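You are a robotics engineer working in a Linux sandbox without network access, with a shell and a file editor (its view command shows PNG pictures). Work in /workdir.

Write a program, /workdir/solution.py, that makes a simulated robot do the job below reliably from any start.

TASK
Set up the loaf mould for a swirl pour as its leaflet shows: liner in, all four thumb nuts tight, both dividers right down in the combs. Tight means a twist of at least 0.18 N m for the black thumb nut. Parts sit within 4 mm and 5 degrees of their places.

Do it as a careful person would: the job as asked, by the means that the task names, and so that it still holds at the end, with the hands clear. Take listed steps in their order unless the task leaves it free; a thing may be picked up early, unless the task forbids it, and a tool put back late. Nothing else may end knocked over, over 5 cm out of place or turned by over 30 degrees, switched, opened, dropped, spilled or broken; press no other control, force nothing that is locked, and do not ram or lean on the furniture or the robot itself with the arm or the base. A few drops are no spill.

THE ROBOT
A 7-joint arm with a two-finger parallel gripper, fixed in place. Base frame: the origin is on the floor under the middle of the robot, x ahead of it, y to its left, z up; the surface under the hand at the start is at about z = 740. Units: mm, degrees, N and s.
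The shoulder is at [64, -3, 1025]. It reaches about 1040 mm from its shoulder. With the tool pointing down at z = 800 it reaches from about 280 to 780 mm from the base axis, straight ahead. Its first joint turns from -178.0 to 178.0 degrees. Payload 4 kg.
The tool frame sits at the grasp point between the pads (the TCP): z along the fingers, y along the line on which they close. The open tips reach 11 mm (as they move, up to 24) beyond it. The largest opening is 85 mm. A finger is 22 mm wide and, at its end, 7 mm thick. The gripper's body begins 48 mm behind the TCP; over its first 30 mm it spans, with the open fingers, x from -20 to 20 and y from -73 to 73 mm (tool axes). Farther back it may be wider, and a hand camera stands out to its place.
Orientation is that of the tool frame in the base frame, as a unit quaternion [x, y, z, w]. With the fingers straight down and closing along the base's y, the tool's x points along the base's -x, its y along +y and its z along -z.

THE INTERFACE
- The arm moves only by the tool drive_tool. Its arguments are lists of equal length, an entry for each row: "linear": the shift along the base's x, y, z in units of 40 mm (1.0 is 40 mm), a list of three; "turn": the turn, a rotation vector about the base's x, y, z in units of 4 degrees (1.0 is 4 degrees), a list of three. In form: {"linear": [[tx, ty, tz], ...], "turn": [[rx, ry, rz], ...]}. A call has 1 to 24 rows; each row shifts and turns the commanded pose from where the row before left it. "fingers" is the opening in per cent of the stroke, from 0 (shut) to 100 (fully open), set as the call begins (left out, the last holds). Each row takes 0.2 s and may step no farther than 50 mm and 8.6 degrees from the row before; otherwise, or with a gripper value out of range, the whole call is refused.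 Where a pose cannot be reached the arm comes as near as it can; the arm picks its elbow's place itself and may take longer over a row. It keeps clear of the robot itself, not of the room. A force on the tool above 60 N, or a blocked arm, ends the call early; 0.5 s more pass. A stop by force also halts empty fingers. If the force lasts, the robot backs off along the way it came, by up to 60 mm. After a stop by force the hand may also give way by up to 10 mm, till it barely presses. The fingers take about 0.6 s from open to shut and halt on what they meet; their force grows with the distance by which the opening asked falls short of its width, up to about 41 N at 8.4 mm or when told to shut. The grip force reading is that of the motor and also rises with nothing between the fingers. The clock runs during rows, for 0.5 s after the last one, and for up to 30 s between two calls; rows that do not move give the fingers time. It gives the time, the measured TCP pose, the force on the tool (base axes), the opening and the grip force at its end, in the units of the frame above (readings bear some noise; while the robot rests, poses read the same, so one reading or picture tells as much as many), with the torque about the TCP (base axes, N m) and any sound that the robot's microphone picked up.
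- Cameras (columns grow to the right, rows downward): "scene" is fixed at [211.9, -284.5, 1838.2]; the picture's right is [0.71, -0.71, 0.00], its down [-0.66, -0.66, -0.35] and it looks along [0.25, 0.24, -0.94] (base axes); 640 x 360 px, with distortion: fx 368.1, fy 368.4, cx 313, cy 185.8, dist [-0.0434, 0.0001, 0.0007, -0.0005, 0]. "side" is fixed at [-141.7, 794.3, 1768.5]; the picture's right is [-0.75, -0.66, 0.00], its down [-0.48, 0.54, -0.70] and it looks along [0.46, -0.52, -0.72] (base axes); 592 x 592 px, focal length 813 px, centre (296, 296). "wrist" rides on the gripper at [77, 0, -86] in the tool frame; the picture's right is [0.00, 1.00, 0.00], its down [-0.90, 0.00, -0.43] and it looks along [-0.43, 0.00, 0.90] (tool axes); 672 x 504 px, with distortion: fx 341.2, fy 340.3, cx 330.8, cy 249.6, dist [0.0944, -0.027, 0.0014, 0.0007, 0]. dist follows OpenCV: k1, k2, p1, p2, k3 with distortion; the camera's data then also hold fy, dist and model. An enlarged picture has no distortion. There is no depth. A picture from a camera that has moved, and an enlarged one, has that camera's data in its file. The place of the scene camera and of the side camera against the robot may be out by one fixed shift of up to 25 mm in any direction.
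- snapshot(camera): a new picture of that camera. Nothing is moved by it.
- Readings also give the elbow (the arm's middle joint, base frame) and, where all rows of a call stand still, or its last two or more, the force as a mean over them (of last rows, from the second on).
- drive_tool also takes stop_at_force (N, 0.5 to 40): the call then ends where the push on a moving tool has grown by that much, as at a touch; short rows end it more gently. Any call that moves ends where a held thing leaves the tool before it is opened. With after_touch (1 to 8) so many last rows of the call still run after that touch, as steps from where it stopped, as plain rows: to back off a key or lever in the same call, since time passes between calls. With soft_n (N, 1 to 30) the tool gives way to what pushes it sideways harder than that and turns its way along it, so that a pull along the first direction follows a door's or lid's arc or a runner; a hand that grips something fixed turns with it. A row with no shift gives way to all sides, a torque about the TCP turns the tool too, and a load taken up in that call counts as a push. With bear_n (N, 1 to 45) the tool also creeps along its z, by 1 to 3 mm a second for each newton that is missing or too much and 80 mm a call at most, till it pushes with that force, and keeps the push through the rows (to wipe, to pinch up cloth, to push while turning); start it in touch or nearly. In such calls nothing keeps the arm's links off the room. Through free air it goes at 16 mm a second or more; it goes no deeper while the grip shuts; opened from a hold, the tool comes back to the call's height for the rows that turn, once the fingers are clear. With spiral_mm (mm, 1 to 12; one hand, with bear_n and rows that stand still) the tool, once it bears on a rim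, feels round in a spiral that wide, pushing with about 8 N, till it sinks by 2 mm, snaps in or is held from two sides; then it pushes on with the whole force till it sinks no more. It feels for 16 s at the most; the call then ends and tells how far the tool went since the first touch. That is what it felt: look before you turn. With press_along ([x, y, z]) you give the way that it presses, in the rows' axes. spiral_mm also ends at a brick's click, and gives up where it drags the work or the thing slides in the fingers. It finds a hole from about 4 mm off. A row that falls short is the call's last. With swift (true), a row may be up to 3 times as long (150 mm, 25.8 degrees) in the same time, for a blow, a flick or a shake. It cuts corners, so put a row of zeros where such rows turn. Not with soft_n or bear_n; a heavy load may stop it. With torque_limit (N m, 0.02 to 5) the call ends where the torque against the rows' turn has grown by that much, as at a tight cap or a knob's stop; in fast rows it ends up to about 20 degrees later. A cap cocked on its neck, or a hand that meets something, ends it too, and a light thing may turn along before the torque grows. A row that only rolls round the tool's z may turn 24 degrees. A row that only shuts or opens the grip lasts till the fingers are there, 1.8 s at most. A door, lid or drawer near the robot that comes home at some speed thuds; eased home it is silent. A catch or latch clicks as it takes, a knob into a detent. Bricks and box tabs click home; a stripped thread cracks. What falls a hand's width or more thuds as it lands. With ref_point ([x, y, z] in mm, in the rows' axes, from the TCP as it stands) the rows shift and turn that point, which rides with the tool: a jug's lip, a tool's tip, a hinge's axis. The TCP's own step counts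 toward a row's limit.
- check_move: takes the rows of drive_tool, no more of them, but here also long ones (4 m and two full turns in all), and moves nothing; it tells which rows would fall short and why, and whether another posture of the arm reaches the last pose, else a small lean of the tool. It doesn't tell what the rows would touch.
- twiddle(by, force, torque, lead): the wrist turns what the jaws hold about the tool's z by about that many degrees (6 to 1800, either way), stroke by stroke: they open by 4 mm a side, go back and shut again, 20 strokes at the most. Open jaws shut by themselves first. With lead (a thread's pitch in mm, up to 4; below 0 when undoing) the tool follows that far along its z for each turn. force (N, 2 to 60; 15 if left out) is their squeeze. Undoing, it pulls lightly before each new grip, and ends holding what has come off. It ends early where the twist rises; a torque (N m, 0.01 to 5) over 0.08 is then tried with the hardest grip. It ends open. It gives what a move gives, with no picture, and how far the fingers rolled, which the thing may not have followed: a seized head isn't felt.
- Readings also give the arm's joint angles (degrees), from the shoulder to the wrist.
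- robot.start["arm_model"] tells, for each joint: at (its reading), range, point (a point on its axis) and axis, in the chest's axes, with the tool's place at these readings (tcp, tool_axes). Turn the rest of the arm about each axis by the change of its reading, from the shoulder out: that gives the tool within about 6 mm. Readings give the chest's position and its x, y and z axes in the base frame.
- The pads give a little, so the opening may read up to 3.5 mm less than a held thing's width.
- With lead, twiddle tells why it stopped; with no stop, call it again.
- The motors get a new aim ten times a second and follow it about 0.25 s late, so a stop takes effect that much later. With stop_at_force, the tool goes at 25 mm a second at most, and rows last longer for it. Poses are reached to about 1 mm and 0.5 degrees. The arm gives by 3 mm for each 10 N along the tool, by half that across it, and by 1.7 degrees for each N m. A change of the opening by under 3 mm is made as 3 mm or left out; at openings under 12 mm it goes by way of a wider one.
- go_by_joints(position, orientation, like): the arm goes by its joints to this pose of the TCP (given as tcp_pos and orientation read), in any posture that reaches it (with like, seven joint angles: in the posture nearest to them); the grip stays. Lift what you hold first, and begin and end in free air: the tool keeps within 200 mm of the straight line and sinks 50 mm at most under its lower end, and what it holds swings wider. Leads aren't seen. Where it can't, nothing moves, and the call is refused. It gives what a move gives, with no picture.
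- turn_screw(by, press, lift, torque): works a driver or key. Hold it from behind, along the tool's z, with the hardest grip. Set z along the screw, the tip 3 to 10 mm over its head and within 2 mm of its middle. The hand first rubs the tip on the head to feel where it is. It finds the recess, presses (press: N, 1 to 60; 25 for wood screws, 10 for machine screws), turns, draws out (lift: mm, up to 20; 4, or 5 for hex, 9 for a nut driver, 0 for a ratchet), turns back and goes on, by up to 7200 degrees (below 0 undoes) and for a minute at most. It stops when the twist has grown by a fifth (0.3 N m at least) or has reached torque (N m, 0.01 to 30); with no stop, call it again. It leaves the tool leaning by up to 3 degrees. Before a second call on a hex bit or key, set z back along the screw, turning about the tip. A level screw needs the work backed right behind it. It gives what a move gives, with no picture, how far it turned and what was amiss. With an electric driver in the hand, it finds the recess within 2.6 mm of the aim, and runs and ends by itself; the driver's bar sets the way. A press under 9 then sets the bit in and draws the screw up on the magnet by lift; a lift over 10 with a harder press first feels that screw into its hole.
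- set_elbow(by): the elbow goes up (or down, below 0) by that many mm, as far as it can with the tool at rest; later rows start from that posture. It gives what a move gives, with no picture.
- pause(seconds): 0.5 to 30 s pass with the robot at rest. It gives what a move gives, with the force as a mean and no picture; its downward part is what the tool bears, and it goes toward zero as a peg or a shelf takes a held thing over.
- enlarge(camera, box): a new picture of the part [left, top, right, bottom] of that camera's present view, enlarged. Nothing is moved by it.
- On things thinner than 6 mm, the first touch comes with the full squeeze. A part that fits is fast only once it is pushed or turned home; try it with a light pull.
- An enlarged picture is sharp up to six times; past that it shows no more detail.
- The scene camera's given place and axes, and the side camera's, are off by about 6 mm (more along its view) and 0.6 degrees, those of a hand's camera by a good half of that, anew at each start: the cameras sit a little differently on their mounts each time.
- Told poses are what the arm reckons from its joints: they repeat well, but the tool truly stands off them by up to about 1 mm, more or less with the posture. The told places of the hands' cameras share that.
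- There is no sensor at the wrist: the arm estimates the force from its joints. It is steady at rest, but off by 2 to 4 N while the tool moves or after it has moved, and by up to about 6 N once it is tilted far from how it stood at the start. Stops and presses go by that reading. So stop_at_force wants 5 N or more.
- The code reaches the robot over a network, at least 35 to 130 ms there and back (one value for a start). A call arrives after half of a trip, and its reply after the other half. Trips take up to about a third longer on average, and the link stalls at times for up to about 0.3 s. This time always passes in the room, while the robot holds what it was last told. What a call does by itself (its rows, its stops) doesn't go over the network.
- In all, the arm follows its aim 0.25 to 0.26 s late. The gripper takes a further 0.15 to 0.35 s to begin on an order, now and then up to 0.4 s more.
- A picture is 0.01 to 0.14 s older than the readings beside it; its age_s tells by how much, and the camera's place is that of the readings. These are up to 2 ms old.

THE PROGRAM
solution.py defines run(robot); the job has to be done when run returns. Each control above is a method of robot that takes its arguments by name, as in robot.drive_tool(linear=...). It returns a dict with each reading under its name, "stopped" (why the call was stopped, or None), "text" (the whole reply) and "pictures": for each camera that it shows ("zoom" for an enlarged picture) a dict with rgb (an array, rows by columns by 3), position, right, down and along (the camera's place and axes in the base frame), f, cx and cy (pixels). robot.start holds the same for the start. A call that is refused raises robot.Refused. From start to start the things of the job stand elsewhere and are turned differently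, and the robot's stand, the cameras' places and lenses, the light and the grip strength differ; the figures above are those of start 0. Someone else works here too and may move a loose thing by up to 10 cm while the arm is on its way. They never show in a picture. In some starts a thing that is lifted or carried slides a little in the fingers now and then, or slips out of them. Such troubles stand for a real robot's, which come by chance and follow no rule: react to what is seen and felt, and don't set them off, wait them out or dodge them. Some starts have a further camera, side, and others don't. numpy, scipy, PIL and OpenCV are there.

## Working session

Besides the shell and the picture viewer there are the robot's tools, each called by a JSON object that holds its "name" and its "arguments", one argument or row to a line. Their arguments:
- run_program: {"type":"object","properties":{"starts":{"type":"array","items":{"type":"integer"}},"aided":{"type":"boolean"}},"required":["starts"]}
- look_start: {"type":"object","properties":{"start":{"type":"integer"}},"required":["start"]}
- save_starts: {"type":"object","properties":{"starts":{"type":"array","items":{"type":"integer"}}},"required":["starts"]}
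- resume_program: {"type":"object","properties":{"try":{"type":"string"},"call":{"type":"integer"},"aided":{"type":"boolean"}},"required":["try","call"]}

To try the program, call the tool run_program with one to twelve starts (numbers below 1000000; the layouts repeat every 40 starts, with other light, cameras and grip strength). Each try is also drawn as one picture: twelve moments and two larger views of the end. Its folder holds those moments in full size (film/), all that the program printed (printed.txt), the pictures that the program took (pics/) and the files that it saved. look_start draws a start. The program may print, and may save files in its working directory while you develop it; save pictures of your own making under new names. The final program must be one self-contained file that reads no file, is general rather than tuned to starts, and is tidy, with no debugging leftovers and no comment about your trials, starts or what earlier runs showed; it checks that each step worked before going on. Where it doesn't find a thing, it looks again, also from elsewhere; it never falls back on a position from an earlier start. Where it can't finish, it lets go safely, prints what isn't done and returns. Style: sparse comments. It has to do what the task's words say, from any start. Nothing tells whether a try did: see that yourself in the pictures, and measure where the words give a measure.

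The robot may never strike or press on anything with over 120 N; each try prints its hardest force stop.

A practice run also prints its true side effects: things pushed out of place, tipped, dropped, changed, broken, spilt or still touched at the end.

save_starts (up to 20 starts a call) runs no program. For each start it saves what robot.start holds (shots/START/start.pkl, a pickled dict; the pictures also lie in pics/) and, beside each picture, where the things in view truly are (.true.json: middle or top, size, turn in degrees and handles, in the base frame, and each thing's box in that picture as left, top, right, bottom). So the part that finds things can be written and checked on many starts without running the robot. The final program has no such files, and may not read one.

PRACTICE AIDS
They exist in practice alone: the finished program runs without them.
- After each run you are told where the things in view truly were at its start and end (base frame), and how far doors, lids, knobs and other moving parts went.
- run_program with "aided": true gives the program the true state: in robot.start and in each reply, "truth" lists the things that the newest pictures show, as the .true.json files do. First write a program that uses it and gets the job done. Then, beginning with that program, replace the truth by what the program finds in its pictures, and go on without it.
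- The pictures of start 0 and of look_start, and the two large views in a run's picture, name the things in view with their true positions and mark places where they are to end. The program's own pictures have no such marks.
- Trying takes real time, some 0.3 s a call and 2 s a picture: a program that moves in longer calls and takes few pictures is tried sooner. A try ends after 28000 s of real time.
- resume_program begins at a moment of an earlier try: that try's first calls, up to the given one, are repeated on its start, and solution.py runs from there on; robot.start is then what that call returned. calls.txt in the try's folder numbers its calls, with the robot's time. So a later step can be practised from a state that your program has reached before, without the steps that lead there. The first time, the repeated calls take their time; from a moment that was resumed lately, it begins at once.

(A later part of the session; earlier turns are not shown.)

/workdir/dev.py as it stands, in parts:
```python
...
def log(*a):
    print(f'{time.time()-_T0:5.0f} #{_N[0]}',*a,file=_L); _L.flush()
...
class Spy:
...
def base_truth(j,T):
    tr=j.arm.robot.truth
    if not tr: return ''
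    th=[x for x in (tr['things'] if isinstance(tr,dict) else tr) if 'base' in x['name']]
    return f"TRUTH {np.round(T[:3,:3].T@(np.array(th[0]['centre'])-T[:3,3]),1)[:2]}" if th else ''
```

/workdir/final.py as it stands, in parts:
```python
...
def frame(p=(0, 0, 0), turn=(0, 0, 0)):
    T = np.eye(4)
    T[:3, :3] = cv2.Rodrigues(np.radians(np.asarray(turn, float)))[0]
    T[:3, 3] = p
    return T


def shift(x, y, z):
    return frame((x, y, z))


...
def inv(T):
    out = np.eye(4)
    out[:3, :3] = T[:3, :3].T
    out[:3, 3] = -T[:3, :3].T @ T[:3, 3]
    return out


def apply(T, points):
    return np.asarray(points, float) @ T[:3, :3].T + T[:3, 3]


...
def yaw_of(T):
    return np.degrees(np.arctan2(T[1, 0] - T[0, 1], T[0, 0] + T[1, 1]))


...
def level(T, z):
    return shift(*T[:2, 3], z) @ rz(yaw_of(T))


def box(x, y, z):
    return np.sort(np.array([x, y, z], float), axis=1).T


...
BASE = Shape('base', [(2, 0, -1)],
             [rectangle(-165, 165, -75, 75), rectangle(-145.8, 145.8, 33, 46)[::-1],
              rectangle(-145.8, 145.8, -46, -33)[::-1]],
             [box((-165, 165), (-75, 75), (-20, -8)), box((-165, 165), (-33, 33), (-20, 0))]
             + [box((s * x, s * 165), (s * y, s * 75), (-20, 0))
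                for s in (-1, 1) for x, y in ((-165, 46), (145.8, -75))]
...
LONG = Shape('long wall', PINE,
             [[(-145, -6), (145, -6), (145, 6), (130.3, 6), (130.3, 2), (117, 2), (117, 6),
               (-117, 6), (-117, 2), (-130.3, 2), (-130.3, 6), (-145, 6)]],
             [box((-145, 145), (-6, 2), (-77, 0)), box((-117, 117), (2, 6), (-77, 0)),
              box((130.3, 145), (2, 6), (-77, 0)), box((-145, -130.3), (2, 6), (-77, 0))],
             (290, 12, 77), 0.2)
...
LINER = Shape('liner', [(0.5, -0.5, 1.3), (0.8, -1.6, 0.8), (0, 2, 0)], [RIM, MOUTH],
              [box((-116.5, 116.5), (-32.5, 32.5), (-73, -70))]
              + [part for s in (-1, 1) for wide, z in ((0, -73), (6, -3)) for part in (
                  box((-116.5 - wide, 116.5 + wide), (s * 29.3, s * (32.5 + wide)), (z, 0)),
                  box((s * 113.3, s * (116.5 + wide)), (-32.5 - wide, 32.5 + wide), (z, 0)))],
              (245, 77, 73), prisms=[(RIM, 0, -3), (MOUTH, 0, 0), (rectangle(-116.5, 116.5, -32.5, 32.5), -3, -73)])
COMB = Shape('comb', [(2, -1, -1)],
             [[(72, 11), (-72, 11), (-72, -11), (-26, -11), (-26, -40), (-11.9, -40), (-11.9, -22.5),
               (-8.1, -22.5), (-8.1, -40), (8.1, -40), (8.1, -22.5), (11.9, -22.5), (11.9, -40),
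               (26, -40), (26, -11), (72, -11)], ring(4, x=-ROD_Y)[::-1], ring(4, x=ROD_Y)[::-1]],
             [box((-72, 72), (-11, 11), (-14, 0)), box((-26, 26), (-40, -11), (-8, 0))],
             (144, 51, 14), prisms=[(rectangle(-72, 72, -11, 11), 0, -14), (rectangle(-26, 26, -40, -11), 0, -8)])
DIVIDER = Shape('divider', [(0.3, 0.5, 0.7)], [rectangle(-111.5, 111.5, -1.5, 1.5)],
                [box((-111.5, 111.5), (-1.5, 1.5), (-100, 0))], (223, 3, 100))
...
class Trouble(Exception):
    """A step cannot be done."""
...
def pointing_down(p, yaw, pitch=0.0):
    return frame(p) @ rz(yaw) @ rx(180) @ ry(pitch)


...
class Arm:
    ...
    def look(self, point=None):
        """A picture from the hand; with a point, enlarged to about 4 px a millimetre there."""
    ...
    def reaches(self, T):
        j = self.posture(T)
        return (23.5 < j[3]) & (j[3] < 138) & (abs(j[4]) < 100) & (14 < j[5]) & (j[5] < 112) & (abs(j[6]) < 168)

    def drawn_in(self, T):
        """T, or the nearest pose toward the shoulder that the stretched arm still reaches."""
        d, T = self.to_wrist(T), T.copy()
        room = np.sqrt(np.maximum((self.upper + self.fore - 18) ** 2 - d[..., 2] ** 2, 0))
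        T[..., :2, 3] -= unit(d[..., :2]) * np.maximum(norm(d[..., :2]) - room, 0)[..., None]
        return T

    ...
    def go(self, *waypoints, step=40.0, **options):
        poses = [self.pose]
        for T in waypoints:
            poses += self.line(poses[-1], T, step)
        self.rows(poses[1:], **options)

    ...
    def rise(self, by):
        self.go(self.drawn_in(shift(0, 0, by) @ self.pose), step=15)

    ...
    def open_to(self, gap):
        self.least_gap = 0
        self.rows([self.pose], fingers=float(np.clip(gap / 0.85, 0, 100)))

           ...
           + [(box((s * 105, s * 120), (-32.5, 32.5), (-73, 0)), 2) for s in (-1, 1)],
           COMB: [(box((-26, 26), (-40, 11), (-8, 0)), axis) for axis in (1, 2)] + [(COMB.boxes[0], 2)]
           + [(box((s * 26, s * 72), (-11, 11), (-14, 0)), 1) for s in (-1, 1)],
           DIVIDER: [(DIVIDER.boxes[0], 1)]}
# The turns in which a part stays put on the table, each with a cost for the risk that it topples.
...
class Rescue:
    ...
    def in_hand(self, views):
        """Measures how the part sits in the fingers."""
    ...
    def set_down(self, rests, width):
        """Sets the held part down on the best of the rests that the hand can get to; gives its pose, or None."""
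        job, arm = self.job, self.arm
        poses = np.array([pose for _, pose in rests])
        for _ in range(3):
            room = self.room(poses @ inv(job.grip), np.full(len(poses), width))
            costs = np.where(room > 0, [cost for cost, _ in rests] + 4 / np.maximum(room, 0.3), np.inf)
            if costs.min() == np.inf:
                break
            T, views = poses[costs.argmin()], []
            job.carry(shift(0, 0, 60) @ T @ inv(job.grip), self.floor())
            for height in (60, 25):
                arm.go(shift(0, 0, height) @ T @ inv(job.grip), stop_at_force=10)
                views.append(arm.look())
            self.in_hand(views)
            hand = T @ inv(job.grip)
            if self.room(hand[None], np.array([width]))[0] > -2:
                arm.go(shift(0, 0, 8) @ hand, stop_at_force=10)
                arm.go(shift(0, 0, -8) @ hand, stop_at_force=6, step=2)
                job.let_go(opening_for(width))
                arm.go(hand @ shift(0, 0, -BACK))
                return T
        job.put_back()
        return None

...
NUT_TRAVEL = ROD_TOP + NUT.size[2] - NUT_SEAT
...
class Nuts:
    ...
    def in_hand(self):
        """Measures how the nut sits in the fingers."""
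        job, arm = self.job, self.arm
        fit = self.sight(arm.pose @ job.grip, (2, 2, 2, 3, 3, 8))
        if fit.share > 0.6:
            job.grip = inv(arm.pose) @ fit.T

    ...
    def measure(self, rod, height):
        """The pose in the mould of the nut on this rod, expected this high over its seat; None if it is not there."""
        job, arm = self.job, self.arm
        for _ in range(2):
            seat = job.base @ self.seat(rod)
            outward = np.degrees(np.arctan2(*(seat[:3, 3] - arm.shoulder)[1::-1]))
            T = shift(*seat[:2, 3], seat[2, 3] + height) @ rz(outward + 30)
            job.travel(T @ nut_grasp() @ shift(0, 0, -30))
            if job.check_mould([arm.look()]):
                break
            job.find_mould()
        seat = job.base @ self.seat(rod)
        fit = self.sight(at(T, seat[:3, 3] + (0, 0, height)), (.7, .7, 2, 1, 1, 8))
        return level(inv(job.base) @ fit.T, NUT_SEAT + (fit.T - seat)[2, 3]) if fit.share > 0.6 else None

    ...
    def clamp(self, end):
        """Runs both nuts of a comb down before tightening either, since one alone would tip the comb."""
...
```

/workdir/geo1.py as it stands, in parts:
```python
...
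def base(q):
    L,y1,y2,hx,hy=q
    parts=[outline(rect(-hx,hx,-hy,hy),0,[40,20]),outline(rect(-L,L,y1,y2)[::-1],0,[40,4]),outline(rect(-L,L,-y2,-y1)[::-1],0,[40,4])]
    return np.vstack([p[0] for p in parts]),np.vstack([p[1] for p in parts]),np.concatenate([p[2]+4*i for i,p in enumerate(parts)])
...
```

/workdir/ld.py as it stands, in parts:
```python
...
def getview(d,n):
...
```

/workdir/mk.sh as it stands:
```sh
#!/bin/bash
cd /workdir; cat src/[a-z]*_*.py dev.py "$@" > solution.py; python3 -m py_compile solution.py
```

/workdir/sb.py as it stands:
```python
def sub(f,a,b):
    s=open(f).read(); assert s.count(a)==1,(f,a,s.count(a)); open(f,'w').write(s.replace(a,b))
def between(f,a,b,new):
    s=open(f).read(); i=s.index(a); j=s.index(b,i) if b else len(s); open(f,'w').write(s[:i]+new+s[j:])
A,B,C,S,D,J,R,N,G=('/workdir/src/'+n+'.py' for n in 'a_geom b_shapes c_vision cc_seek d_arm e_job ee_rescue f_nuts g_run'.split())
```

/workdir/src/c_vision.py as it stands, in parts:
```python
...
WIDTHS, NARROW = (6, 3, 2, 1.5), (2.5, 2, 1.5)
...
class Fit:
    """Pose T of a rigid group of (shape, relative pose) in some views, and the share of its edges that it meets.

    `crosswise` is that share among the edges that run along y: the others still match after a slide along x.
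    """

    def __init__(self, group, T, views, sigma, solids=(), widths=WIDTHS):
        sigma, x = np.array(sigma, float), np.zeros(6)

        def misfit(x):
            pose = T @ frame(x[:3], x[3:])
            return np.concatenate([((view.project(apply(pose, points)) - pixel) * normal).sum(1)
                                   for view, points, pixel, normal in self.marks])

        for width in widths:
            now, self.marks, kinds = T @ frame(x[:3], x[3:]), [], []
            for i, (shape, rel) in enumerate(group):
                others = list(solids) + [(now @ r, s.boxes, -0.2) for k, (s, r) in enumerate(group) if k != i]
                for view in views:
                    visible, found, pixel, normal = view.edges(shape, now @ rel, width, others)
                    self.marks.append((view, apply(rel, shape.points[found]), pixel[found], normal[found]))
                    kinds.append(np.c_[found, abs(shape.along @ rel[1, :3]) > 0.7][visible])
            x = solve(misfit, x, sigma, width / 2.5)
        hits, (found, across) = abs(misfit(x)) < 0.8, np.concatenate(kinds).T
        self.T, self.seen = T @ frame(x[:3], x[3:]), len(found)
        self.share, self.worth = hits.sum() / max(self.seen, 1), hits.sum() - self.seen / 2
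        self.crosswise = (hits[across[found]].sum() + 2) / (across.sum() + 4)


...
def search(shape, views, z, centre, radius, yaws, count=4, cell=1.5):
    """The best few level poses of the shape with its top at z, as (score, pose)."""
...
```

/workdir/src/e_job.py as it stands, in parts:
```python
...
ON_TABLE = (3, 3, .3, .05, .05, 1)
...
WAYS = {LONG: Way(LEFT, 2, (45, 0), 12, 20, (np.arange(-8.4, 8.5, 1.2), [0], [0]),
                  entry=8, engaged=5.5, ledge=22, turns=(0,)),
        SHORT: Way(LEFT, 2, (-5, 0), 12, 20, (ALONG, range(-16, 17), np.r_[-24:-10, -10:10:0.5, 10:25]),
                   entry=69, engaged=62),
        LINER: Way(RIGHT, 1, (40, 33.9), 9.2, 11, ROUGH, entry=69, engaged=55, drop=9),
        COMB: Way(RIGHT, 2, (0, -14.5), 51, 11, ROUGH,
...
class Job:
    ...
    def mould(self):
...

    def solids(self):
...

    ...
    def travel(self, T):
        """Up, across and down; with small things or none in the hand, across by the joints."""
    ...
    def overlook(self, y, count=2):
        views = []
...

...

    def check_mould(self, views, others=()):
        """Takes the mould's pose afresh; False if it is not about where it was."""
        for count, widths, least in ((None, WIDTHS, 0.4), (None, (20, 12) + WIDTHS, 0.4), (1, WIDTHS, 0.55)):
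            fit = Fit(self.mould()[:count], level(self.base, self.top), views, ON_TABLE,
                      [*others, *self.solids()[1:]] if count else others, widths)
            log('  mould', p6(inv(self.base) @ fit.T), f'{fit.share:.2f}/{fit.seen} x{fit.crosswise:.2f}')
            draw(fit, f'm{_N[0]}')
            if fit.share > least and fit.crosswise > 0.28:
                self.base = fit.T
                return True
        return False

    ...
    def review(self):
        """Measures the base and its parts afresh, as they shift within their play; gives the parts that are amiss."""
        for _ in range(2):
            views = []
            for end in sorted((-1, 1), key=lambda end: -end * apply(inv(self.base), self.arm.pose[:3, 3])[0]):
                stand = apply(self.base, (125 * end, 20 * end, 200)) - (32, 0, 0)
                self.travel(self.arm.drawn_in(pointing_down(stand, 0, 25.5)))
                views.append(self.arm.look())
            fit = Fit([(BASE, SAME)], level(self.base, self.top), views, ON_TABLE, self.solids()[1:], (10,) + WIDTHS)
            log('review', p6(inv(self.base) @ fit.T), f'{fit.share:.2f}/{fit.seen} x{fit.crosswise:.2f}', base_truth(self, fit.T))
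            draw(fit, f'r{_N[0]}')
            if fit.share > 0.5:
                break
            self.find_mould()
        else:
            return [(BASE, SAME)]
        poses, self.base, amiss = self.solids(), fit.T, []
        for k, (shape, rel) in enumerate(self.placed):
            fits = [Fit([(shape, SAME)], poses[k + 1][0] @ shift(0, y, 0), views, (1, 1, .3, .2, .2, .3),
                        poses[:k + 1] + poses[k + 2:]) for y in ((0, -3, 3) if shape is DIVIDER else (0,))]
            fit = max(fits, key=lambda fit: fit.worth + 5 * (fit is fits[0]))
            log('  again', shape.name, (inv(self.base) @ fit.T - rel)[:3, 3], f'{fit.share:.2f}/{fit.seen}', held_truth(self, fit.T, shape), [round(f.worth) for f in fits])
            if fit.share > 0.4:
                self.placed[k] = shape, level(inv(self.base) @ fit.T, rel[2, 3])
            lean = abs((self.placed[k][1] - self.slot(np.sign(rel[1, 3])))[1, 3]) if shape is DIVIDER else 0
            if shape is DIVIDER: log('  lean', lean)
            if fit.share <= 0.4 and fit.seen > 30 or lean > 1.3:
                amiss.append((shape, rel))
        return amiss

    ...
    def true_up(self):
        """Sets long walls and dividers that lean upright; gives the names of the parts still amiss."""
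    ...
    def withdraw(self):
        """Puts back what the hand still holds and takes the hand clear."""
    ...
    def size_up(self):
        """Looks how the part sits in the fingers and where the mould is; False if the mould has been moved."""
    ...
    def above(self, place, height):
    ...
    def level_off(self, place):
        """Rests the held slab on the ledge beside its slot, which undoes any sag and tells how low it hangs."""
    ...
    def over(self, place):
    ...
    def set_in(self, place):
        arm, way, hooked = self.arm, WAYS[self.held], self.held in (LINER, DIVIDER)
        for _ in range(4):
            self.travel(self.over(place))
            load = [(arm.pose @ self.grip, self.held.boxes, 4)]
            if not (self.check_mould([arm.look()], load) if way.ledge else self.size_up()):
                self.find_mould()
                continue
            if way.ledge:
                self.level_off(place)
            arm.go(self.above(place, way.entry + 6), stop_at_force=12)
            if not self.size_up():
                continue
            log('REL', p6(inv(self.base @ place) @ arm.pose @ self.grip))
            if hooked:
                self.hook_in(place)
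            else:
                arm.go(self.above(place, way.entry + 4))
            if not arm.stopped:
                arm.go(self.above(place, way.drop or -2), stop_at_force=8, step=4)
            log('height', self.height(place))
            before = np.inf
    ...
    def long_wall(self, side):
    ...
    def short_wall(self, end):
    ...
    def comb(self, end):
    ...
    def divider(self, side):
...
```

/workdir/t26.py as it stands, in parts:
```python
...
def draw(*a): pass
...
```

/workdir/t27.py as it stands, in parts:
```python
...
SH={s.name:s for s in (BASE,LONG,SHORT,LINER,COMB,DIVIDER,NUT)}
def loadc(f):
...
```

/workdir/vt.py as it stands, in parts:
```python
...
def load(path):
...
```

```bash
cd /workdir && cat > t29.py <<'E'
from t27 import *
if __name__=='__main__':
    out=[]
    for f in sorted(glob.glob('/tmp/mc_*.pkl'))[int(sys.argv[1])::2]:
        for i,x in enumerate(loadc(f)):
            j=Job.__new__(Job); j.placed=x['placed']; j.top=x['top']
            for dx,dy in ((0,0),(4,0),(-7,0),(13,0),(-22,0),(40,0),(0,5),(0,-8),(0,13))[:9 if i%3==0 or x['kind']=='stock' else 1]:
                j.base=x['base']@shift(dx,dy,0); res=[]
                for count, widths in ((None, WIDTHS), (None, (20, 12) + WIDTHS), (1, WIDTHS)):
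                    fit = Fit(j.mould()[:count], level(j.base, j.top), x['views'], ON_TABLE, [*x['others'], *j.solids()[1:]] if count else x['others'], widths)
                    res.append((fit.share,fit.crosswise,fit.seen,*(inv(x['base'])@fit.T)[:2,3]))
                out.append((x['d'][-3:],x['n'],x['kind'],len(x['placed']),dx,dy,np.array(res)))
    pickle.dump(out,open(f'/tmp/o29_{sys.argv[1]}.pkl','wb'))
E
cat > t29s.py <<'E'
import pickle,numpy as np,sys
o=pickle.load(open('/tmp/o29_0.pkl','rb'))+pickle.load(open('/tmp/o29_1.pkl','rb'))
def verdict(res,th):
    for r,(a,b) in zip(res,th):
        if r[0]>a and r[1]>b: return 0 if np.hypot(*r[3:])<2.5 else 2
    return 1
for th in ([(.4,.38),(.55,.55),(.55,.55)],[(.43,.38),(.6,.6),(.6,.6)],[(.43,.38),(.6,.6),(.65,.65)]):
  print(th)
  for kind in ('ledge','size','exam','nut','stock'):
    print('%6s'%kind,end=': ')
    for d in ((0,0),(4,0),(-7,0),(13,0),(-22,0),(40,0),(0,5),(0,-8),(0,13)):
        v=np.bincount([verdict(r[6],th) for r in o if r[2]==kind and r[4:6]==d],minlength=3)
        print(d,'%d/%d/%d'%tuple(v),end='  ')
    print()
E
export OMP_NUM_THREADS=1 OPENBLAS_NUM_THREADS=1; (timeout 570 python3 t29.py 0 & timeout 570 python3 t29.py 1 & wait); python3 t29s.py
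```

```text
[(0.4, 0.38), (0.55, 0.55), (0.55, 0.55)]
 ledge: (0, 0) 32/0/0  (4, 0) 24/0/0  (-7, 0) 18/3/3  (13, 0) 0/15/9  (-22, 0) 0/23/1  (40, 0) 0/20/4  (0, 5) 23/0/1  (0, -8) 23/1/0  (0, 13) 3/9/12  
  size: (0, 0) 114/0/0  (4, 0) 33/1/1  (-7, 0) 23/5/7  (13, 0) 12/16/7  (-22, 0) 0/27/8  (40, 0) 0/32/3  (0, 5) 35/0/0  (0, -8) 33/1/1  (0, 13) 15/20/0  
  exam: (0, 0) 72/0/0  (4, 0) 15/0/0  (-7, 0) 13/0/2  (13, 0) 4/10/1  (-22, 0) 0/15/0  (40, 0) 0/15/0  (0, 5) 14/1/0  (0, -8) 14/1/0  (0, 13) 5/10/0  
   nut: (0, 0) 188/1/0  (4, 0) 61/1/0  (-7, 0) 48/14/0  (13, 0) 24/38/0  (-22, 0) 0/55/7  (40, 0) 0/61/1  (0, 5) 54/3/5  (0, -8) 46/9/7  (0, 13) 1/47/14  
 stock: (0, 0) 3/0/0  (4, 0) 3/0/0  (-7, 0) 3/0/0  (13, 0) 3/0/0  (-22, 0) 0/3/0  (40, 0) 0/3/0  (0, 5) 3/0/0  (0, -8) 3/0/0  (0, 13) 2/0/1  
[(0.43, 0.38), (0.6, 0.6), (0.6, 0.6)]
 ledge: (0, 0) 32/0/0  (4, 0) 24/0/0  (-7, 0) 18/3/3  (13, 0) 0/18/6  (-22, 0) 0/23/1  (40, 0) 0/20/4  (0, 5) 23/0/1  (0, -8) 21/3/0  (0, 13) 7/16/1  
  size: (0, 0) 114/0/0  (4, 0) 33/1/1  (-7, 0) 23/5/7  (13, 0) 12/17/6  (-22, 0) 0/28/7  (40, 0) 0/32/3  (0, 5) 35/0/0  (0, -8) 34/1/0  (0, 13) 15/20/0  
  exam: (0, 0) 72/0/0  (4, 0) 15/0/0  (-7, 0) 12/1/2  (13, 0) 4/10/1  (-22, 0) 0/15/0  (40, 0) 0/15/0  (0, 5) 13/2/0  (0, -8) 12/3/0  (0, 13) 5/10/0  
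   nut: (0, 0) 188/1/0  (4, 0) 61/1/0  (-7, 0) 45/17/0  (13, 0) 23/39/0  (-22, 0) 0/57/5  (40, 0) 0/61/1  (0, 5) 54/7/1  (0, -8) 44/11/7  (0, 13) 1/51/10  
 stock: (0, 0) 3/0/0  (4, 0) 3/0/0  (-7, 0) 3/0/0  (13, 0) 3/0/0  (-22, 0) 0/3/0  (40, 0) 0/3/0  (0, 5) 3/0/0  (0, -8) 3/0/0  (0, 13) 2/0/1  
[(0.43, 0.38), (0.6, 0.6), (0.65, 0.65)]
 ledge: (0, 0) 32/0/0  (4, 0) 24/0/0  (-7, 0) 18/3/3  (13, 0) 0/18/6  (-22, 0) 0/23/1  (40, 0) 0/20/4  (0, 5) 22/1/1  (0, -8) 21/3/0  (0, 13) 7/16/1  
  size: (0, 0) 114/0/0  (4, 0) 33/1/1  (-7, 0) 23/5/7  (13, 0) 12/17/6  (-22, 0) 0/28/7  (40, 0) 0/32/3  (0, 5) 35/0/0  (0, -8) 34/1/0  (0, 13) 15/20/0  
  exam: (0, 0) 72/0/0  (4, 0) 14/1/0  (-7, 0) 12/1/2  (13, 0) 4/11/0  (-22, 0) 0/15/0  (40, 0) 0/15/0  (0, 5) 12/3/0  (0, -8) 12/3/0  (0, 13) 5/10/0  
   nut: (0, 0) 188/1/0  (4, 0) 60/2/0  (-7, 0) 45/17/0  (13, 0) 23/39/0  (-22, 0) 0/59/3  (40, 0) 0/62/0  (0, 5) 54/7/1  (0, -8) 44/14/4  (0, 13) 1/51/10  
 stock: (0, 0) 3/0/0  (4, 0) 3/0/0  (-7, 0) 3/0/0  (13, 0) 3/0/0  (-22, 0) 0/3/0  (40, 0) 0/3/0  (0, 5) 3/0/0  (0, -8) 3/0/0  (0, 13) 2/0/1  
```

```bash
cd /workdir && python3 - <<'E'
from sb import *
sub(C,'''    `crosswise` is that share among the edges that run along y: the others still match after a slide along x.
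''','''    `weakest` is the lower of that share along and across the group, as edges still match after a slide along them.
''')
sub(C,'''        self.crosswise = (hits[across[found]].sum() + 2) / (across.sum() + 4)
''','''        self.weakest = min((hits[kind[found]].sum() + 2) / (kind.sum() + 4) for kind in (across, ~across))
''')
s=open(J).read().replace('fit.crosswise:','fit.weakest:'); open(J,'w').write(s)
E
sed -i 's/fit.crosswise/fit.weakest/' t29.py
sed -i 's/for th in (.*/for th in ([(0,.38),(0,.55),(0,.55)],[(0,.4),(0,.55),(0,.6)],[(0,.42),(0,.6),(0,.6)]):/' t29s.py
export OMP_NUM_THREADS=1 OPENBLAS_NUM_THREADS=1; (timeout 570 python3 t29.py 0 & timeout 570 python3 t29.py 1 & wait); python3 t29s.py
```

```text
[(0, 0.38), (0, 0.55), (0, 0.55)]
 ledge: (0, 0) 32/0/0  (4, 0) 24/0/0  (-7, 0) 18/3/3  (13, 0) 0/15/9  (-22, 0) 0/23/1  (40, 0) 0/20/4  (0, 5) 23/1/0  (0, -8) 21/3/0  (0, 13) 8/15/1  
  size: (0, 0) 114/0/0  (4, 0) 33/1/1  (-7, 0) 23/5/7  (13, 0) 12/16/7  (-22, 0) 0/27/8  (40, 0) 0/32/3  (0, 5) 35/0/0  (0, -8) 34/1/0  (0, 13) 15/20/0  
  exam: (0, 0) 72/0/0  (4, 0) 15/0/0  (-7, 0) 13/0/2  (13, 0) 4/10/1  (-22, 0) 0/15/0  (40, 0) 0/15/0  (0, 5) 14/1/0  (0, -8) 14/1/0  (0, 13) 5/10/0  
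   nut: (0, 0) 188/1/0  (4, 0) 58/4/0  (-7, 0) 48/14/0  (13, 0) 24/38/0  (-22, 0) 0/56/6  (40, 0) 0/61/1  (0, 5) 56/6/0  (0, -8) 45/13/4  (0, 13) 1/56/5  
 stock: (0, 0) 3/0/0  (4, 0) 3/0/0  (-7, 0) 3/0/0  (13, 0) 3/0/0  (-22, 0) 0/3/0  (40, 0) 0/3/0  (0, 5) 3/0/0  (0, -8) 3/0/0  (0, 13) 3/0/0  
[(0, 0.4), (0, 0.55), (0, 0.6)]
 ledge: (0, 0) 32/0/0  (4, 0) 24/0/0  (-7, 0) 18/3/3  (13, 0) 0/18/6  (-22, 0) 0/23/1  (40, 0) 0/20/4  (0, 5) 23/1/0  (0, -8) 21/3/0  (0, 13) 8/16/0  
  size: (0, 0) 114/0/0  (4, 0) 33/1/1  (-7, 0) 23/5/7  (13, 0) 12/18/5  (-22, 0) 0/29/6  (40, 0) 0/32/3  (0, 5) 35/0/0  (0, -8) 34/1/0  (0, 13) 15/20/0  
  exam: (0, 0) 72/0/0  (4, 0) 15/0/0  (-7, 0) 12/1/2  (13, 0) 4/10/1  (-22, 0) 0/15/0  (40, 0) 0/15/0  (0, 5) 14/1/0  (0, -8) 14/1/0  (0, 13) 5/10/0  
   nut: (0, 0) 187/2/0  (4, 0) 58/4/0  (-7, 0) 48/14/0  (13, 0) 24/38/0  (-22, 0) 0/59/3  (40, 0) 0/61/1  (0, 5) 55/7/0  (0, -8) 45/13/4  (0, 13) 1/58/3  
 stock: (0, 0) 3/0/0  (4, 0) 3/0/0  (-7, 0) 3/0/0  (13, 0) 3/0/0  (-22, 0) 0/3/0  (40, 0) 0/3/0  (0, 5) 3/0/0  (0, -8) 3/0/0  (0, 13) 3/0/0  
[(0, 0.42), (0, 0.6), (0, 0.6)]
 ledge: (0, 0) 32/0/0  (4, 0) 24/0/0  (-7, 0) 18/3/3  (13, 0) 0/18/6  (-22, 0) 0/23/1  (40, 0) 0/20/4  (0, 5) 22/2/0  (0, -8) 20/4/0  (0, 13) 8/16/0  
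  size: (0, 0) 114/0/0  (4, 0) 33/1/1  (-7, 0) 23/6/6  (13, 0) 12/18/5  (-22, 0) 0/29/6  (40, 0) 0/32/3  (0, 5) 35/0/0  (0, -8) 34/1/0  (0, 13) 15/20/0  
  exam: (0, 0) 72/0/0  (4, 0) 14/1/0  (-7, 0) 11/2/2  (13, 0) 4/10/1  (-22, 0) 0/15/0  (40, 0) 0/15/0  (0, 5) 12/3/0  (0, -8) 12/3/0  (0, 13) 5/10/0  
   nut: (0, 0) 185/3/1  (4, 0) 56/6/0  (-7, 0) 43/19/0  (13, 0) 22/40/0  (-22, 0) 0/59/3  (40, 0) 0/61/1  (0, 5) 51/11/0  (0, -8) 41/15/6  (0, 13) 1/58/3  
 stock: (0, 0) 3/0/0  (4, 0) 3/0/0  (-7, 0) 3/0/0  (13, 0) 3/0/0  (-22, 0) 0/3/0  (40, 0) 0/3/0  (0, 5) 3/0/0  (0, -8) 3/0/0  (0, 13) 3/0/0  
```

```bash
cd /workdir && ls runs/*/drop*.pkl | wc -l && cat > t30.py <<'E'
from t27 import *
fs=sorted(glob.glob('runs/03[3-9]_*/drop*.pkl')+glob.glob('runs/04*/drop*.pkl'))
for f in fs[int(sys.argv[1])::2]:
    x=pickle.load(open(f,'rb')); d=os.path.dirname(f)
    try: vs=[getview(d,n) for n in x['views']]
    except Exception as e: print(f,'ERR',e); continue
    j=Job.__new__(Job); j.placed=[(SH[a],T) for a,T in x['placed']]; j.top=x['base'][2,3]; j.base=x['base']; res=[]
    for count in (None,1):
        fit = Fit(j.mould()[:count], level(j.base, j.top), vs, ON_TABLE, j.solids()[1:] if count else [])
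        res.append(f'{fit.share:.2f} w{fit.weakest:.2f}/{fit.seen}')
    found=search(BASE,vs,j.top,j.base[:2,3],160,yaw_of(j.base)+np.arange(-60,60,1.5),2)
    print(f[5:],x['shape'],len(j.placed),*res,'search',[(round(float(s),2),(inv(j.base)@T)[:2,3].round(0).tolist()) for s,T in found],flush=True)
E
export OMP_NUM_THREADS=1 OPENBLAS_NUM_THREADS=1; (timeout 570 python3 t30.py 0 > /tmp/a0 & timeout 570 python3 t30.py 1 > /tmp/a1 & wait); sort -k5 /tmp/a0 /tmp/a1 | cut -c1-150 | awk 'NR<=70'
```

```text
66
034_start110/drop0263.pkl short wall 2 0.54 w0.47/1862 0.68 w0.57/769 search [(0.34, [1.0, -3.0]), (0.17, [-28.0, -124.0])]
034_start110/drop0216.pkl short wall 2 0.55 w0.48/1859 0.72 w0.61/750 search [(0.34, [1.0, -3.0]), (0.17, [-28.0, -124.0])]
034_start110/drop0169.pkl short wall 2 0.56 w0.48/1640 0.73 w0.61/691 search [(0.34, [1.0, -3.0]), (0.17, [-2.0, -124.0])]
034_start110/drop0307.pkl short wall 2 0.56 w0.48/1693 0.71 w0.60/712 search [(0.34, [1.0, -3.0]), (0.16, [-2.0, -124.0])]
034_start110/drop0596.pkl short wall 3 0.72 w0.67/1333 0.49 w0.39/557 search [(0.31, [0.0, 3.0]), (0.19, [8.0, -123.0])]
037_start110/drop0128.pkl long wall 1 0.73 w0.69/1815 0.61 w0.54/1224 search [(0.45, [0.0, 1.0]), (0.22, [0.0, 120.0])]
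034_start110/drop0458.pkl short wall 3 0.76 w0.69/1177 0.61 w0.41/609 search [(0.33, [1.0, -2.0]), (0.17, [61.0, -123.0])]
034_start110/drop0571.pkl short wall 3 0.77 w0.69/2340 0.62 w0.48/716 search [(0.33, [0.0, 3.0]), (0.19, [16.0, -123.0])]
037_start119/drop0156.pkl short wall 2 0.78 w0.72/1718 0.62 w0.49/788 search [(0.38, [1.0, -2.0]), (0.18, [-62.0, -119.0])]
042_start132/drop0277.pkl short wall 2 0.78 w0.72/1836 0.53 w0.37/798 search [(0.38, [1.0, 2.0]), (0.21, [-40.0, 123.0])]
034_start110/drop0542.pkl short wall 3 0.79 w0.70/1197 0.72 w0.55/573 search [(0.34, [1.0, -2.0]), (0.17, [28.0, -124.0])]
042_start140/drop0260.pkl short wall 3 0.79 w0.72/1636 0.64 w0.50/707 search [(0.29, [-0.0, 3.0]), (0.2, [1.0, 124.0])]
034_start110/drop0515.pkl short wall 3 0.79 w0.72/1694 0.64 w0.49/666 search [(0.31, [1.0, -2.0]), (0.18, [28.0, -124.0])]
042_start140/drop0124.pkl long wall 1 0.87 w0.82/576 0.94 w0.91/411 search [(0.41, [-0.0, 3.0]), (0.24, [2.0, 121.0])]
042_start132/drop0141.pkl long wall 1 0.87 w0.82/744 0.84 w0.77/564 search [(0.46, [1.0, 1.0]), (0.23, [38.0, 121.0])]
042_start132/drop0188.pkl long wall 1 0.87 w0.83/743 0.84 w0.78/565 search [(0.46, [1.0, 1.0]), (0.23, [36.0, 121.0])]
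042_start135/drop0086.pkl long wall 0 0.99 w0.98/816 0.99 w0.98/816 search [(0.76, [0.0, -1.0]), (0.28, [2.0, -121.0])]
037_start120/drop0277.pkl liner 4 0.43 w0.35/2530 0.43 w0.33/778 search [(0.16, [2.0, -124.0]), (0.15, [1.0, -3.0])]
034_start117/drop0235.pkl liner 4 0.65 w0.61/1975 0.35 w0.27/628 search [(0.27, [79.0, 2.0]), (0.2, [28.0, -124.0])]
034_start111/drop0297.pkl comb 6 0.78 w0.62/1520 0.76 w0.63/428 search [(0.26, [-2.0, -2.0]), (0.16, [-0.0, -123.0])]
034_start117/drop0307.pkl comb 5 0.79 w0.70/1434 0.66 w0.48/505 search [(0.23, [-1.0, -0.0]), (0.17, [-5.0, -120.0])]
042_start134/drop0310.pkl comb 5 0.80 w0.75/1160 0.73 w0.65/399 search [(0.2, [-1.0, 1.0]), (0.12, [-1.0, -124.0])]
037_start119/drop0725.pkl divider 11 0.78 w0.75/3027 0.78 w0.69/525 search [(0.24, [2.0, -2.0]), (0.18, [55.0, -122.0])]
037_start119/drop0815.pkl divider 12 0.78 w0.77/3175 0.80 w0.71/468 search [(0.24, [2.0, -2.0]), (0.18, [55.0, -122.0])]
037_start105/drop0346.pkl comb 6 0.81 w0.80/2100 0.67 w0.51/522 search [(0.19, [-1.0, -2.0]), (0.16, [13.0, -124.0])]
```

```bash
cd /workdir && python3 - <<'E'
from sb import *
between(J,'    def check_mould(self','        for k, (shape, rel) in enumerate(self.placed):','''    def fit_mould(self, T, views, others, bare=False, widths=WIDTHS):
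        """The fit of the mould from about T; a bare fit goes by the base alone."""
        group, T = self.mould(), level(T, self.top)
        if bare:
            group, others = group[:1], [*others, *[(T @ rel, shape.boxes, 0) for shape, rel in self.placed]]
        fit = Fit(group, T, views, ON_TABLE, others, widths)
        log('  mould', p6(inv(self.base) @ fit.T), f'{fit.share:.2f}/{fit.seen} x{fit.weakest:.2f}', bare, len(widths), base_truth(self, fit.T))
        return fit

    def check_mould(self, views, others=()):
        """Takes the mould's pose afresh; False if it is not about where it was."""
        for bare, widths, least in ((False, WIDTHS, 0.39), (False, (20, 12) + WIDTHS, 0.55), (True, WIDTHS, 0.6)):
            fit = self.fit_mould(self.base, views, others, bare, widths)
            draw(fit, f'm{_N[0]}')
            if fit.weakest > least:
                self.base = fit.T
                return True
        return False

    def find_mould(self):
        """Seeks the mould from above, by its base and by its large parts."""
        log('FIND MOULD')
        for count, least in ((2, 0.45), (4, 0.3)):
            views, guesses = self.overlook(self.base[1, 3], count), [self.base]
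            load = [(view.hand @ self.grip, self.held.boxes, 4) for view in views] if self.held else []
            for shape, rel in self.mould():
                if shape in (BASE, LONG, LINER):
                    T = self.base @ rel
                    found = search(shape, views, T[2, 3], T[:2, 3], 160, yaw_of(T) + np.arange(-60, 60, 1.5), 2)
                    guesses += [T @ inv(rel) for _, T in found]
            fit = max((self.fit_mould(T, views, load, bare) for T in guesses for bare in (False, True)),
                      key=lambda fit: fit.weakest * (fit.seen > 60))
            if fit.weakest > least:
                self.base = fit.T
                return
        raise Trouble('the mould is not in sight')

    def review(self):
        """Measures the base and its parts afresh, as they shift within their play; gives the parts that are amiss."""
        for sought in (False, True):
            views = []
            for end in sorted((-1, 1), key=lambda end: -end * apply(inv(self.base), self.arm.pose[:3, 3])[0]):
                stand = apply(self.base, (125 * end, 20 * end, 200)) - (32, 0, 0)
                self.travel(self.arm.drawn_in(pointing_down(stand, 0, 25.5)))
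                views.append(self.arm.look())
            if self.check_mould(views) or sought:
                break
            self.find_mould()
        fit = self.fit_mould(self.base, views, (), True, (10,) + WIDTHS)
        draw(fit, f'r{_N[0]}')
        poses, amiss = self.solids(), []
        if fit.share > 0.45:
            self.base = fit.T
''')
between(J,'''        arm, way, hooked = self.arm, WAYS[self.held], self.held in (LINER, DIVIDER)''',"            log('REL'",'''        arm, way, hooked, sought = self.arm, WAYS[self.held], self.held in (LINER, DIVIDER), False
        for _ in range(5):
            self.travel(self.over(place))
            load = [(arm.pose @ self.grip, self.held.boxes, 4)]
            seen = self.check_mould([arm.look()], load) if way.ledge else self.size_up()
            if seen or sought:
                if way.ledge:
                    self.level_off(place)
                arm.go(self.above(place, way.entry + 6), stop_at_force=12)
                seen = self.size_up()
            sought = not (seen or sought)
            if sought:
                self.find_mould()
                continue
''')
sub(N,'''        job, arm = self.job, self.arm
        for _ in range(5):
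            job.travel(job.above(place, NUT_TRAVEL + 15))
            self.in_hand()
            if not job.check_mould([arm.look()]):
''','''        job, arm, sought = self.job, self.arm, False
        for _ in range(6):
            job.travel(job.above(place, NUT_TRAVEL + 15))
            self.in_hand()
            sought = not (job.check_mould([arm.look()]) or sought)
            if sought:
''')
sub(N,'''        for _ in range(2):
            seat = job.base @ self.seat(rod)
            outward''','''        for sought in (False, True):
            seat = job.base @ self.seat(rod)
            outward''')
sub(N,'''            if job.check_mould([arm.look()]):
                break
''','''            if job.check_mould([arm.look()]) or sought:
                break
''')
sub(R,'''COMB: [(box((-26, 26), (-40, 11), (-8, 0)), axis) for axis in (1, 2)] + [(COMB.boxes[0], 2)]
''','''COMB: [(box((-26, 26), (-40, 11), (-8, 0)), axis) for axis in (1, 2)]
           + [(COMB.boxes[0], 2), (COMB.boxes[1], 0)]
''')
E
grep -n "def review" -A42 src/e_job.py; cat e17.py | head -80
```

```text
146:    def review(self):
147-        """Measures the base and its parts afresh, as they shift within their play; gives the parts that are amiss."""
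148-        for sought in (False, True):
149-            views = []
150-            for end in sorted((-1, 1), key=lambda end: -end * apply(inv(self.base), self.arm.pose[:3, 3])[0]):
151-                stand = apply(self.base, (125 * end, 20 * end, 200)) - (32, 0, 0)
152-                self.travel(self.arm.drawn_in(pointing_down(stand, 0, 25.5)))
153-                views.append(self.arm.look())
154-            if self.check_mould(views) or sought:
155-                break
156-            self.find_mould()
157-        fit = self.fit_mould(self.base, views, (), True, (10,) + WIDTHS)
158-        draw(fit, f'r{_N[0]}')
159-        poses, amiss = self.solids(), []
160-        if fit.share > 0.45:
161-            self.base = fit.T
162-        for k, (shape, rel) in enumerate(self.placed):
163-            fits = [Fit([(shape, SAME)], poses[k + 1][0] @ shift(0, y, 0), views, (1, 1, .3, .2, .2, .3),
164-                        poses[:k + 1] + poses[k + 2:]) for y in ((0, -3, 3) if shape is DIVIDER else (0,))]
165-            fit = max(fits, key=lambda fit: fit.worth + 5 * (fit is fits[0]))
166-            log('  again', shape.name, (inv(self.base) @ fit.T - rel)[:3, 3], f'{fit.share:.2f}/{fit.seen}', held_truth(self, fit.T, shape), [round(f.worth) for f in fits])
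167-            if fit.share > 0.4:
168-                self.placed[k] = shape, level(inv(self.base) @ fit.T, rel[2, 3])
169-            lean = abs((self.placed[k][1] - self.slot(np.sign(rel[1, 3])))[1, 3]) if shape is DIVIDER else 0
170-            if shape is DIVIDER: log('  lean', lean)
171-            if fit.share <= 0.4 and fit.seen > 30 or lean > 1.3:
172-                amiss.append((shape, rel))
173-        return amiss
174-
175-    def nudge(self, place):
176-        """Pushes a long wall that leans out of its groove upright."""
177-        log('NUDGE')
178-        arm = self.arm
179-        against = min((self.base @ place @ grasp_at(0, -18, 0, 12, 0, flip) for flip in (0, 180)), key=self.strain)
180-        beside = frame(-17 * (self.base @ place)[:3, 1]) @ against
181-        self.travel(shift(0, 0, 50) @ beside)
182-        arm.open_to(0)
183-        arm.go(beside, against, stop_at_force=8, step=4)
184-        arm.go(at(beside, (*beside[:2, 3], arm.pose[2, 3])), shift(0, 0, 50) @ beside)
185-
186-    def straighten(self, place):
187-        """Lifts a divider that leans in its slots till it hangs straight, with the thin ends of the fingers alone."""
188-        log('STRAIGHTEN')

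CHANCE={LONG:.7,SHORT:.7,LINER:.7,COMB:.5,DIVIDER:.7}; LAST=7
_set_in=Job.set_in
def set_in(job,place):
    arm,shape,rng,n=job.arm,job.held,job.rng,len(job.placed)
    if n in job.dropped or rng.random()>CHANCE[shape]:
        job.dropped.add(n); return _set_in(job,place)
    job.dropped.add(n)
    T=job.over(place); z=CLEAR_Z+max(shape.size[2],25)
    up,over=[arm.drawn_in(at(P,(*P[:2,3],max(P[2,3],z)))) for P in (arm.pose,T)]
    poses=[arm.pose]
    for W in (up,over,T): poses+=arm.line(poses[-1],W,40)
    k=int(rng.integers(1,len(poses)) if rng.random()<.4 else rng.integers(1,min(5,len(poses))))
    arm.rows(poses[1:k+1]); arm.least_gap=0
    arm.rows((poses[k+1:k+4]+[poses[-1]]*3)[:3],fingers=float(min(100,(arm.gap+12)/.85)))
    log('DROP',shape.name,k,len(poses)); raise Slipped
Job.set_in=set_in
def run(robot):
    robot=Spy(robot); job=Job(robot); job.dropped=set()
    job.rng=np.random.default_rng(int(abs(robot.start['pictures']['wrist']['rgb'].astype(int).sum())))
    steps=[job.survey,lambda:job.long_wall(-1),lambda:job.long_wall(1),lambda:job.short_wall(-1),lambda:job.short_wall(1),job.liner,lambda:job.comb(-1),lambda:job.comb(1),lambda:job.divider(-1),lambda:job.divider(1)][:LAST+1]
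    resume(job,steps)
    try:
        for s in steps: s()
        log('ALL DONE')
    except (Trouble,Slipped) as e: log('TROUBLE',repr(e)); print(repr(e))
```

```bash
cd /workdir && cat > e23.py <<'E'

def shove(job,axis,d):
    arm=job.arm; e=np.eye(3)[axis]*np.sign(d); half=(165,75)[axis]
    B=job.true_base
    p=-e*(half+11+4)+(0,0,-12+24.2)
    opts=[B@pointing_down(p,yaw) for yaw in ((0,180) if axis==0 else (90,-90))]
    T=max(opts,key=lambda T:-(T[:3,0]@(B[:3,:3]@e)))
    if not arm.reaches(T): T=min(opts,key=job.strain)
    job.travel(shift(0,0,130)@T); arm.open_to(0)
    arm.go(T,stop_at_force=10,step=20)
    if not arm.stopped:
        arm.go(frame(B[:3,:3]@e*(abs(d)+4))@T,step=3)
        arm.go(frame(B[:3,:3]@e*(abs(d)-2))@T,step=3)
    log('SHOVE',axis,d,arm.stopped)
    arm.rise(130); arm.open_to(85)
def run(robot):
    robot=Spy(robot); job=Job(robot); nuts=Nuts(job)
    rng=np.random.default_rng(int(abs(robot.start['pictures']['wrist']['rgb'].astype(int).sum())))
    steps=[job.survey,lambda:job.long_wall(-1),lambda:job.long_wall(1),lambda:job.short_wall(-1),lambda:job.short_wall(1),job.liner,lambda:job.comb(-1),lambda:job.comb(1),lambda:nuts.clamp(-1),lambda:nuts.clamp(1),lambda:job.divider(-1),lambda:job.divider(1)]
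    try:
        for k,s in enumerate(steps):
            s()
            if k==0: B0=job.base
            late=rng.random()<.6
            if late: log('AMISS',job.true_up() if job.placed else [])
            if k<11 and rng.random()<.7:
                job.true_base=job.base; off=(inv(B0)@job.base)[:3,3]
                axis=0 if k>=5 and rng.random()<.7 else 1
                d=(rng.uniform(6,16) if axis==0 else rng.uniform(6,35))*(-np.sign(off[axis]) if abs(off[axis])>3 else rng.choice([-1,1]))
                shove(job,axis,d)
            if not late: log('AMISS',job.true_up() if job.placed else [])
        log('ALL DONE')
    except (Trouble,Slipped) as e: log('TROUBLE',repr(e)); print(repr(e))
    job.withdraw()
E
./mk.sh e23.py; ls resume.pkl
```

```text
ls: cannot access 'resume.pkl': No such file or directory
```

{"name": "run_program", "arguments": {
  "starts": [205,137,138],
  "aided": true
}}

```text
start 205: the program ran to its end; ended at 435 s after 218 calls; force stops 0; side effects: none; picture: runs/045_start205/film.png
truly, at the start (base frame, mm): grooved mould base middle [572.0, -130.0, 798.0], turned -90.0 degrees; purple mould liner middle [552.0, -375.0, 787.0], turned -90.0 degrees; long mould wall middle [526.0, 275.0, 789.0], turned 0.0 degrees; short mould wall middle [463.0, 81.0, 785.0], turned -90.0 degrees; red comb clamp middle [469.0, -473.0, 758.0], turned -90.0 degrees; swirl divider middle [527.0, 179.0, 801.0], turned 0.0 degrees; long mould wall middle [526.0, 225.0, 789.0], turned 0.0 degrees; short mould wall middle [593.0, 82.0, 785.0], turned -90.0 degrees; red comb clamp middle [635.0, -473.0, 758.0], turned -90.0 degrees; swirl divider middle [527.0, 133.0, 801.0], turned 0.0 degrees; black thumb nut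 middle [447.0, -547.0, 758.0], turned 0.0 degrees; black thumb nut middle [509.0, -559.0, 758.0], turned 80.0 degrees; black thumb nut middle [565.0, -554.0, 758.0], turned -111.0 degrees; black thumb nut middle [612.0, -568.0, 758.0], turned -6.0 degrees; slotted parts board middle [527.0, 177.0, 753.0], turned -90.0 degrees
truly, at the end (base frame, mm): grooved mould base middle [585.0, -130.0, 798.0], turned -90.0 degrees; purple mould liner middle [552.0, -375.0, 787.0], turned -90.0 degrees; long mould wall middle [574.0, -128.0, 766.0], turned -89.0 degrees; short mould wall middle [463.0, 81.0, 785.0], turned -90.0 degrees; red comb clamp middle [469.0, -473.0, 758.0], turned -90.0 degrees; swirl divider middle [527.0, 179.0, 801.0], turned 0.0 degrees; long mould wall middle [625.0, -129.0, 790.0], turned 90.0 degrees; short mould wall middle [593.0, 82.0, 785.0], turned -90.0 degrees; red comb clamp middle [635.0, -473.0, 758.0], turned -90.0 degrees; swirl divider middle [527.0, 134.0, 801.0], turned 0.0 degrees; black thumb nut middle [447.0, -547.0, 758.0], turned 0.0 degrees; black thumb nut middle [509.0, -559.0, 758.0], turned 80.0 degrees; black thumb nut middle [565.0, -554.0, 758.0], turned -111.0 degrees; black thumb nut middle [612.0, -568.0, 758.0], turned -6.0 degrees; fittings board middle [552.0, -450.0, 745.0], turned -90.0 degrees; carton leaflet middle [891.0, -350.0, 873.0], turned -90.0 degrees
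Trouble('the long wall lies where the hand cannot take it')

start 137: the program ran to its end; ended at 2101 s after 859 calls; force stops 0; side effects: none; picture: runs/045_start137/film.png
truly, at the start (base frame, mm): grooved mould base middle [543.0, -136.0, 798.0], turned -93.0 degrees; purple mould liner middle [630.0, -381.0, 787.0], turned 96.0 degrees; long mould wall middle [570.0, 290.0, 789.0], turned 6.0 degrees; short mould wall middle [524.0, 91.0, 785.0], turned -84.0 degrees; red comb clamp middle [413.0, -432.0, 758.0], turned -79.0 degrees; swirl divider middle [579.0, 194.0, 801.0], turned 6.0 degrees; long mould wall middle [575.0, 240.0, 789.0], turned 6.0 degrees; short mould wall middle [654.0, 104.0, 785.0], turned -84.0 degrees; red comb clamp middle [616.0, -480.0, 758.0], turned -91.0 degrees; swirl divider middle [584.0, 149.0, 801.0], turned 6.0 degrees; black thumb nut middle [426.0, -550.0, 758.0], turned -1.0 degrees; black thumb nut middle [477.0, -575.0, 758.0], turned -51.0 degrees; black thumb nut middle [566.0, -553.0, 758.0], turned -1.0 degrees; black thumb nut middle [661.0, -575.0, 758.0], turned -106.0 degrees; slotted parts board middle [580.0, 192.0, 753.0], turned -84.0 degrees
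truly, at the end (base frame, mm): grooved mould base middle [508.0, -143.0, 798.0], turned -89.0 degrees; purple mould liner middle [510.0, -143.0, 796.0], turned 1.0 degrees; long mould wall middle [470.0, -144.0, 790.0], turned -89.0 degrees; short mould wall middle [512.0, -267.0, 794.0], turned -89.0 degrees; red comb clamp middle [512.0, -263.0, 836.0], turned 92.0 degrees; swirl divider middle [499.0, -143.0, 814.0], turned -89.0 degrees; long mould wall middle [548.0, -142.0, 790.0], turned 91.0 degrees; short mould wall middle [506.0, -20.0, 794.0], turned -89.0 degrees; red comb clamp middle [506.0, -22.0, 836.0], turned -88.0 degrees; swirl divider middle [519.0, -143.0, 814.0], turned -89.0 degrees; black thumb nut middle [447.0, -9.0, 850.0], turned 5.0 degrees; black thumb nut middle [563.0, -6.0, 850.0], turned -67.0 degrees; black thumb nut middle [570.0, -277.0, 850.0], turned -55.0 degrees; black thumb nut middle [454.0, -280.0, 850.0], turned -112.0 degrees; slotted parts board middle [579.0, 194.0, 753.0], turned -84.0 degrees

start 138: the program ran to its end; ended at 2266 s after 888 calls; force stops 0; side effects: none; picture: runs/045_start138/film.png
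truly, at the start (base frame, mm): grooved mould base middle [425.0, -89.0, 798.0], turned -90.0 degrees; purple mould liner middle [484.0, -332.0, 787.0], turned -92.0 degrees; long mould wall middle [432.0, 355.0, 789.0], turned 5.0 degrees; short mould wall middle [383.0, 157.0, 785.0], turned -85.0 degrees; red comb clamp middle [397.0, -426.0, 758.0], turned -92.0 degrees; swirl divider middle [439.0, 259.0, 801.0], turned 5.0 degrees; long mould wall middle [436.0, 305.0, 789.0], turned 5.0 degrees; short mould wall middle [512.0, 168.0, 785.0], turned -85.0 degrees; red comb clamp middle [596.0, -434.0, 758.0], turned 97.0 degrees; swirl divider middle [443.0, 214.0, 801.0], turned 5.0 degrees; black thumb nut middle [374.0, -543.0, 753.0], turned -178.0 degrees; black thumb nut middle [424.0, -516.0, 758.0], turned -24.0 degrees; black thumb nut middle [512.0, -505.0, 758.0], turned -2.0 degrees; black thumb nut middle [587.0, -520.0, 758.0], turned -30.0 degrees; slotted parts board middle [440.0, 257.0, 753.0], turned -85.0 degrees; loaf mould leaflet middle [770.0, 177.0, 873.0], turned -97.0 degrees
truly, at the end (base frame, mm): grooved mould base middle [432.0, -78.0, 798.0], turned -93.0 degrees; purple mould liner middle [431.0, -78.0, 796.0], turned 176.0 degrees; long mould wall middle [392.0, -76.0, 790.0], turned -94.0 degrees; short mould wall middle [424.0, -201.0, 794.0], turned -94.0 degrees; red comb clamp middle [424.0, -198.0, 836.0], turned 86.0 degrees; swirl divider middle [422.0, -78.0, 814.0], turned -94.0 degrees; long mould wall middle [471.0, -80.0, 790.0], turned 87.0 degrees; short mould wall middle [440.0, 45.0, 794.0], turned -93.0 degrees; red comb clamp middle [439.0, 42.0, 836.0], turned -94.0 degrees; swirl divider middle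 [442.0, -79.0, 814.0], turned -94.0 degrees; black thumb nut middle [481.0, -217.0, 850.0], turned -118.0 degrees; black thumb nut middle [382.0, 61.0, 850.0], turned 35.0 degrees; black thumb nut middle [498.0, 54.0, 850.0], turned -28.0 degrees; black thumb nut middle [366.0, -210.0, 850.0], turned -47.0 degrees; slotted parts board middle [440.0, 257.0, 753.0], turned -85.0 degrees; loaf mould leaflet middle [770.0, 177.0, 873.0], turned -97.0 degrees
```

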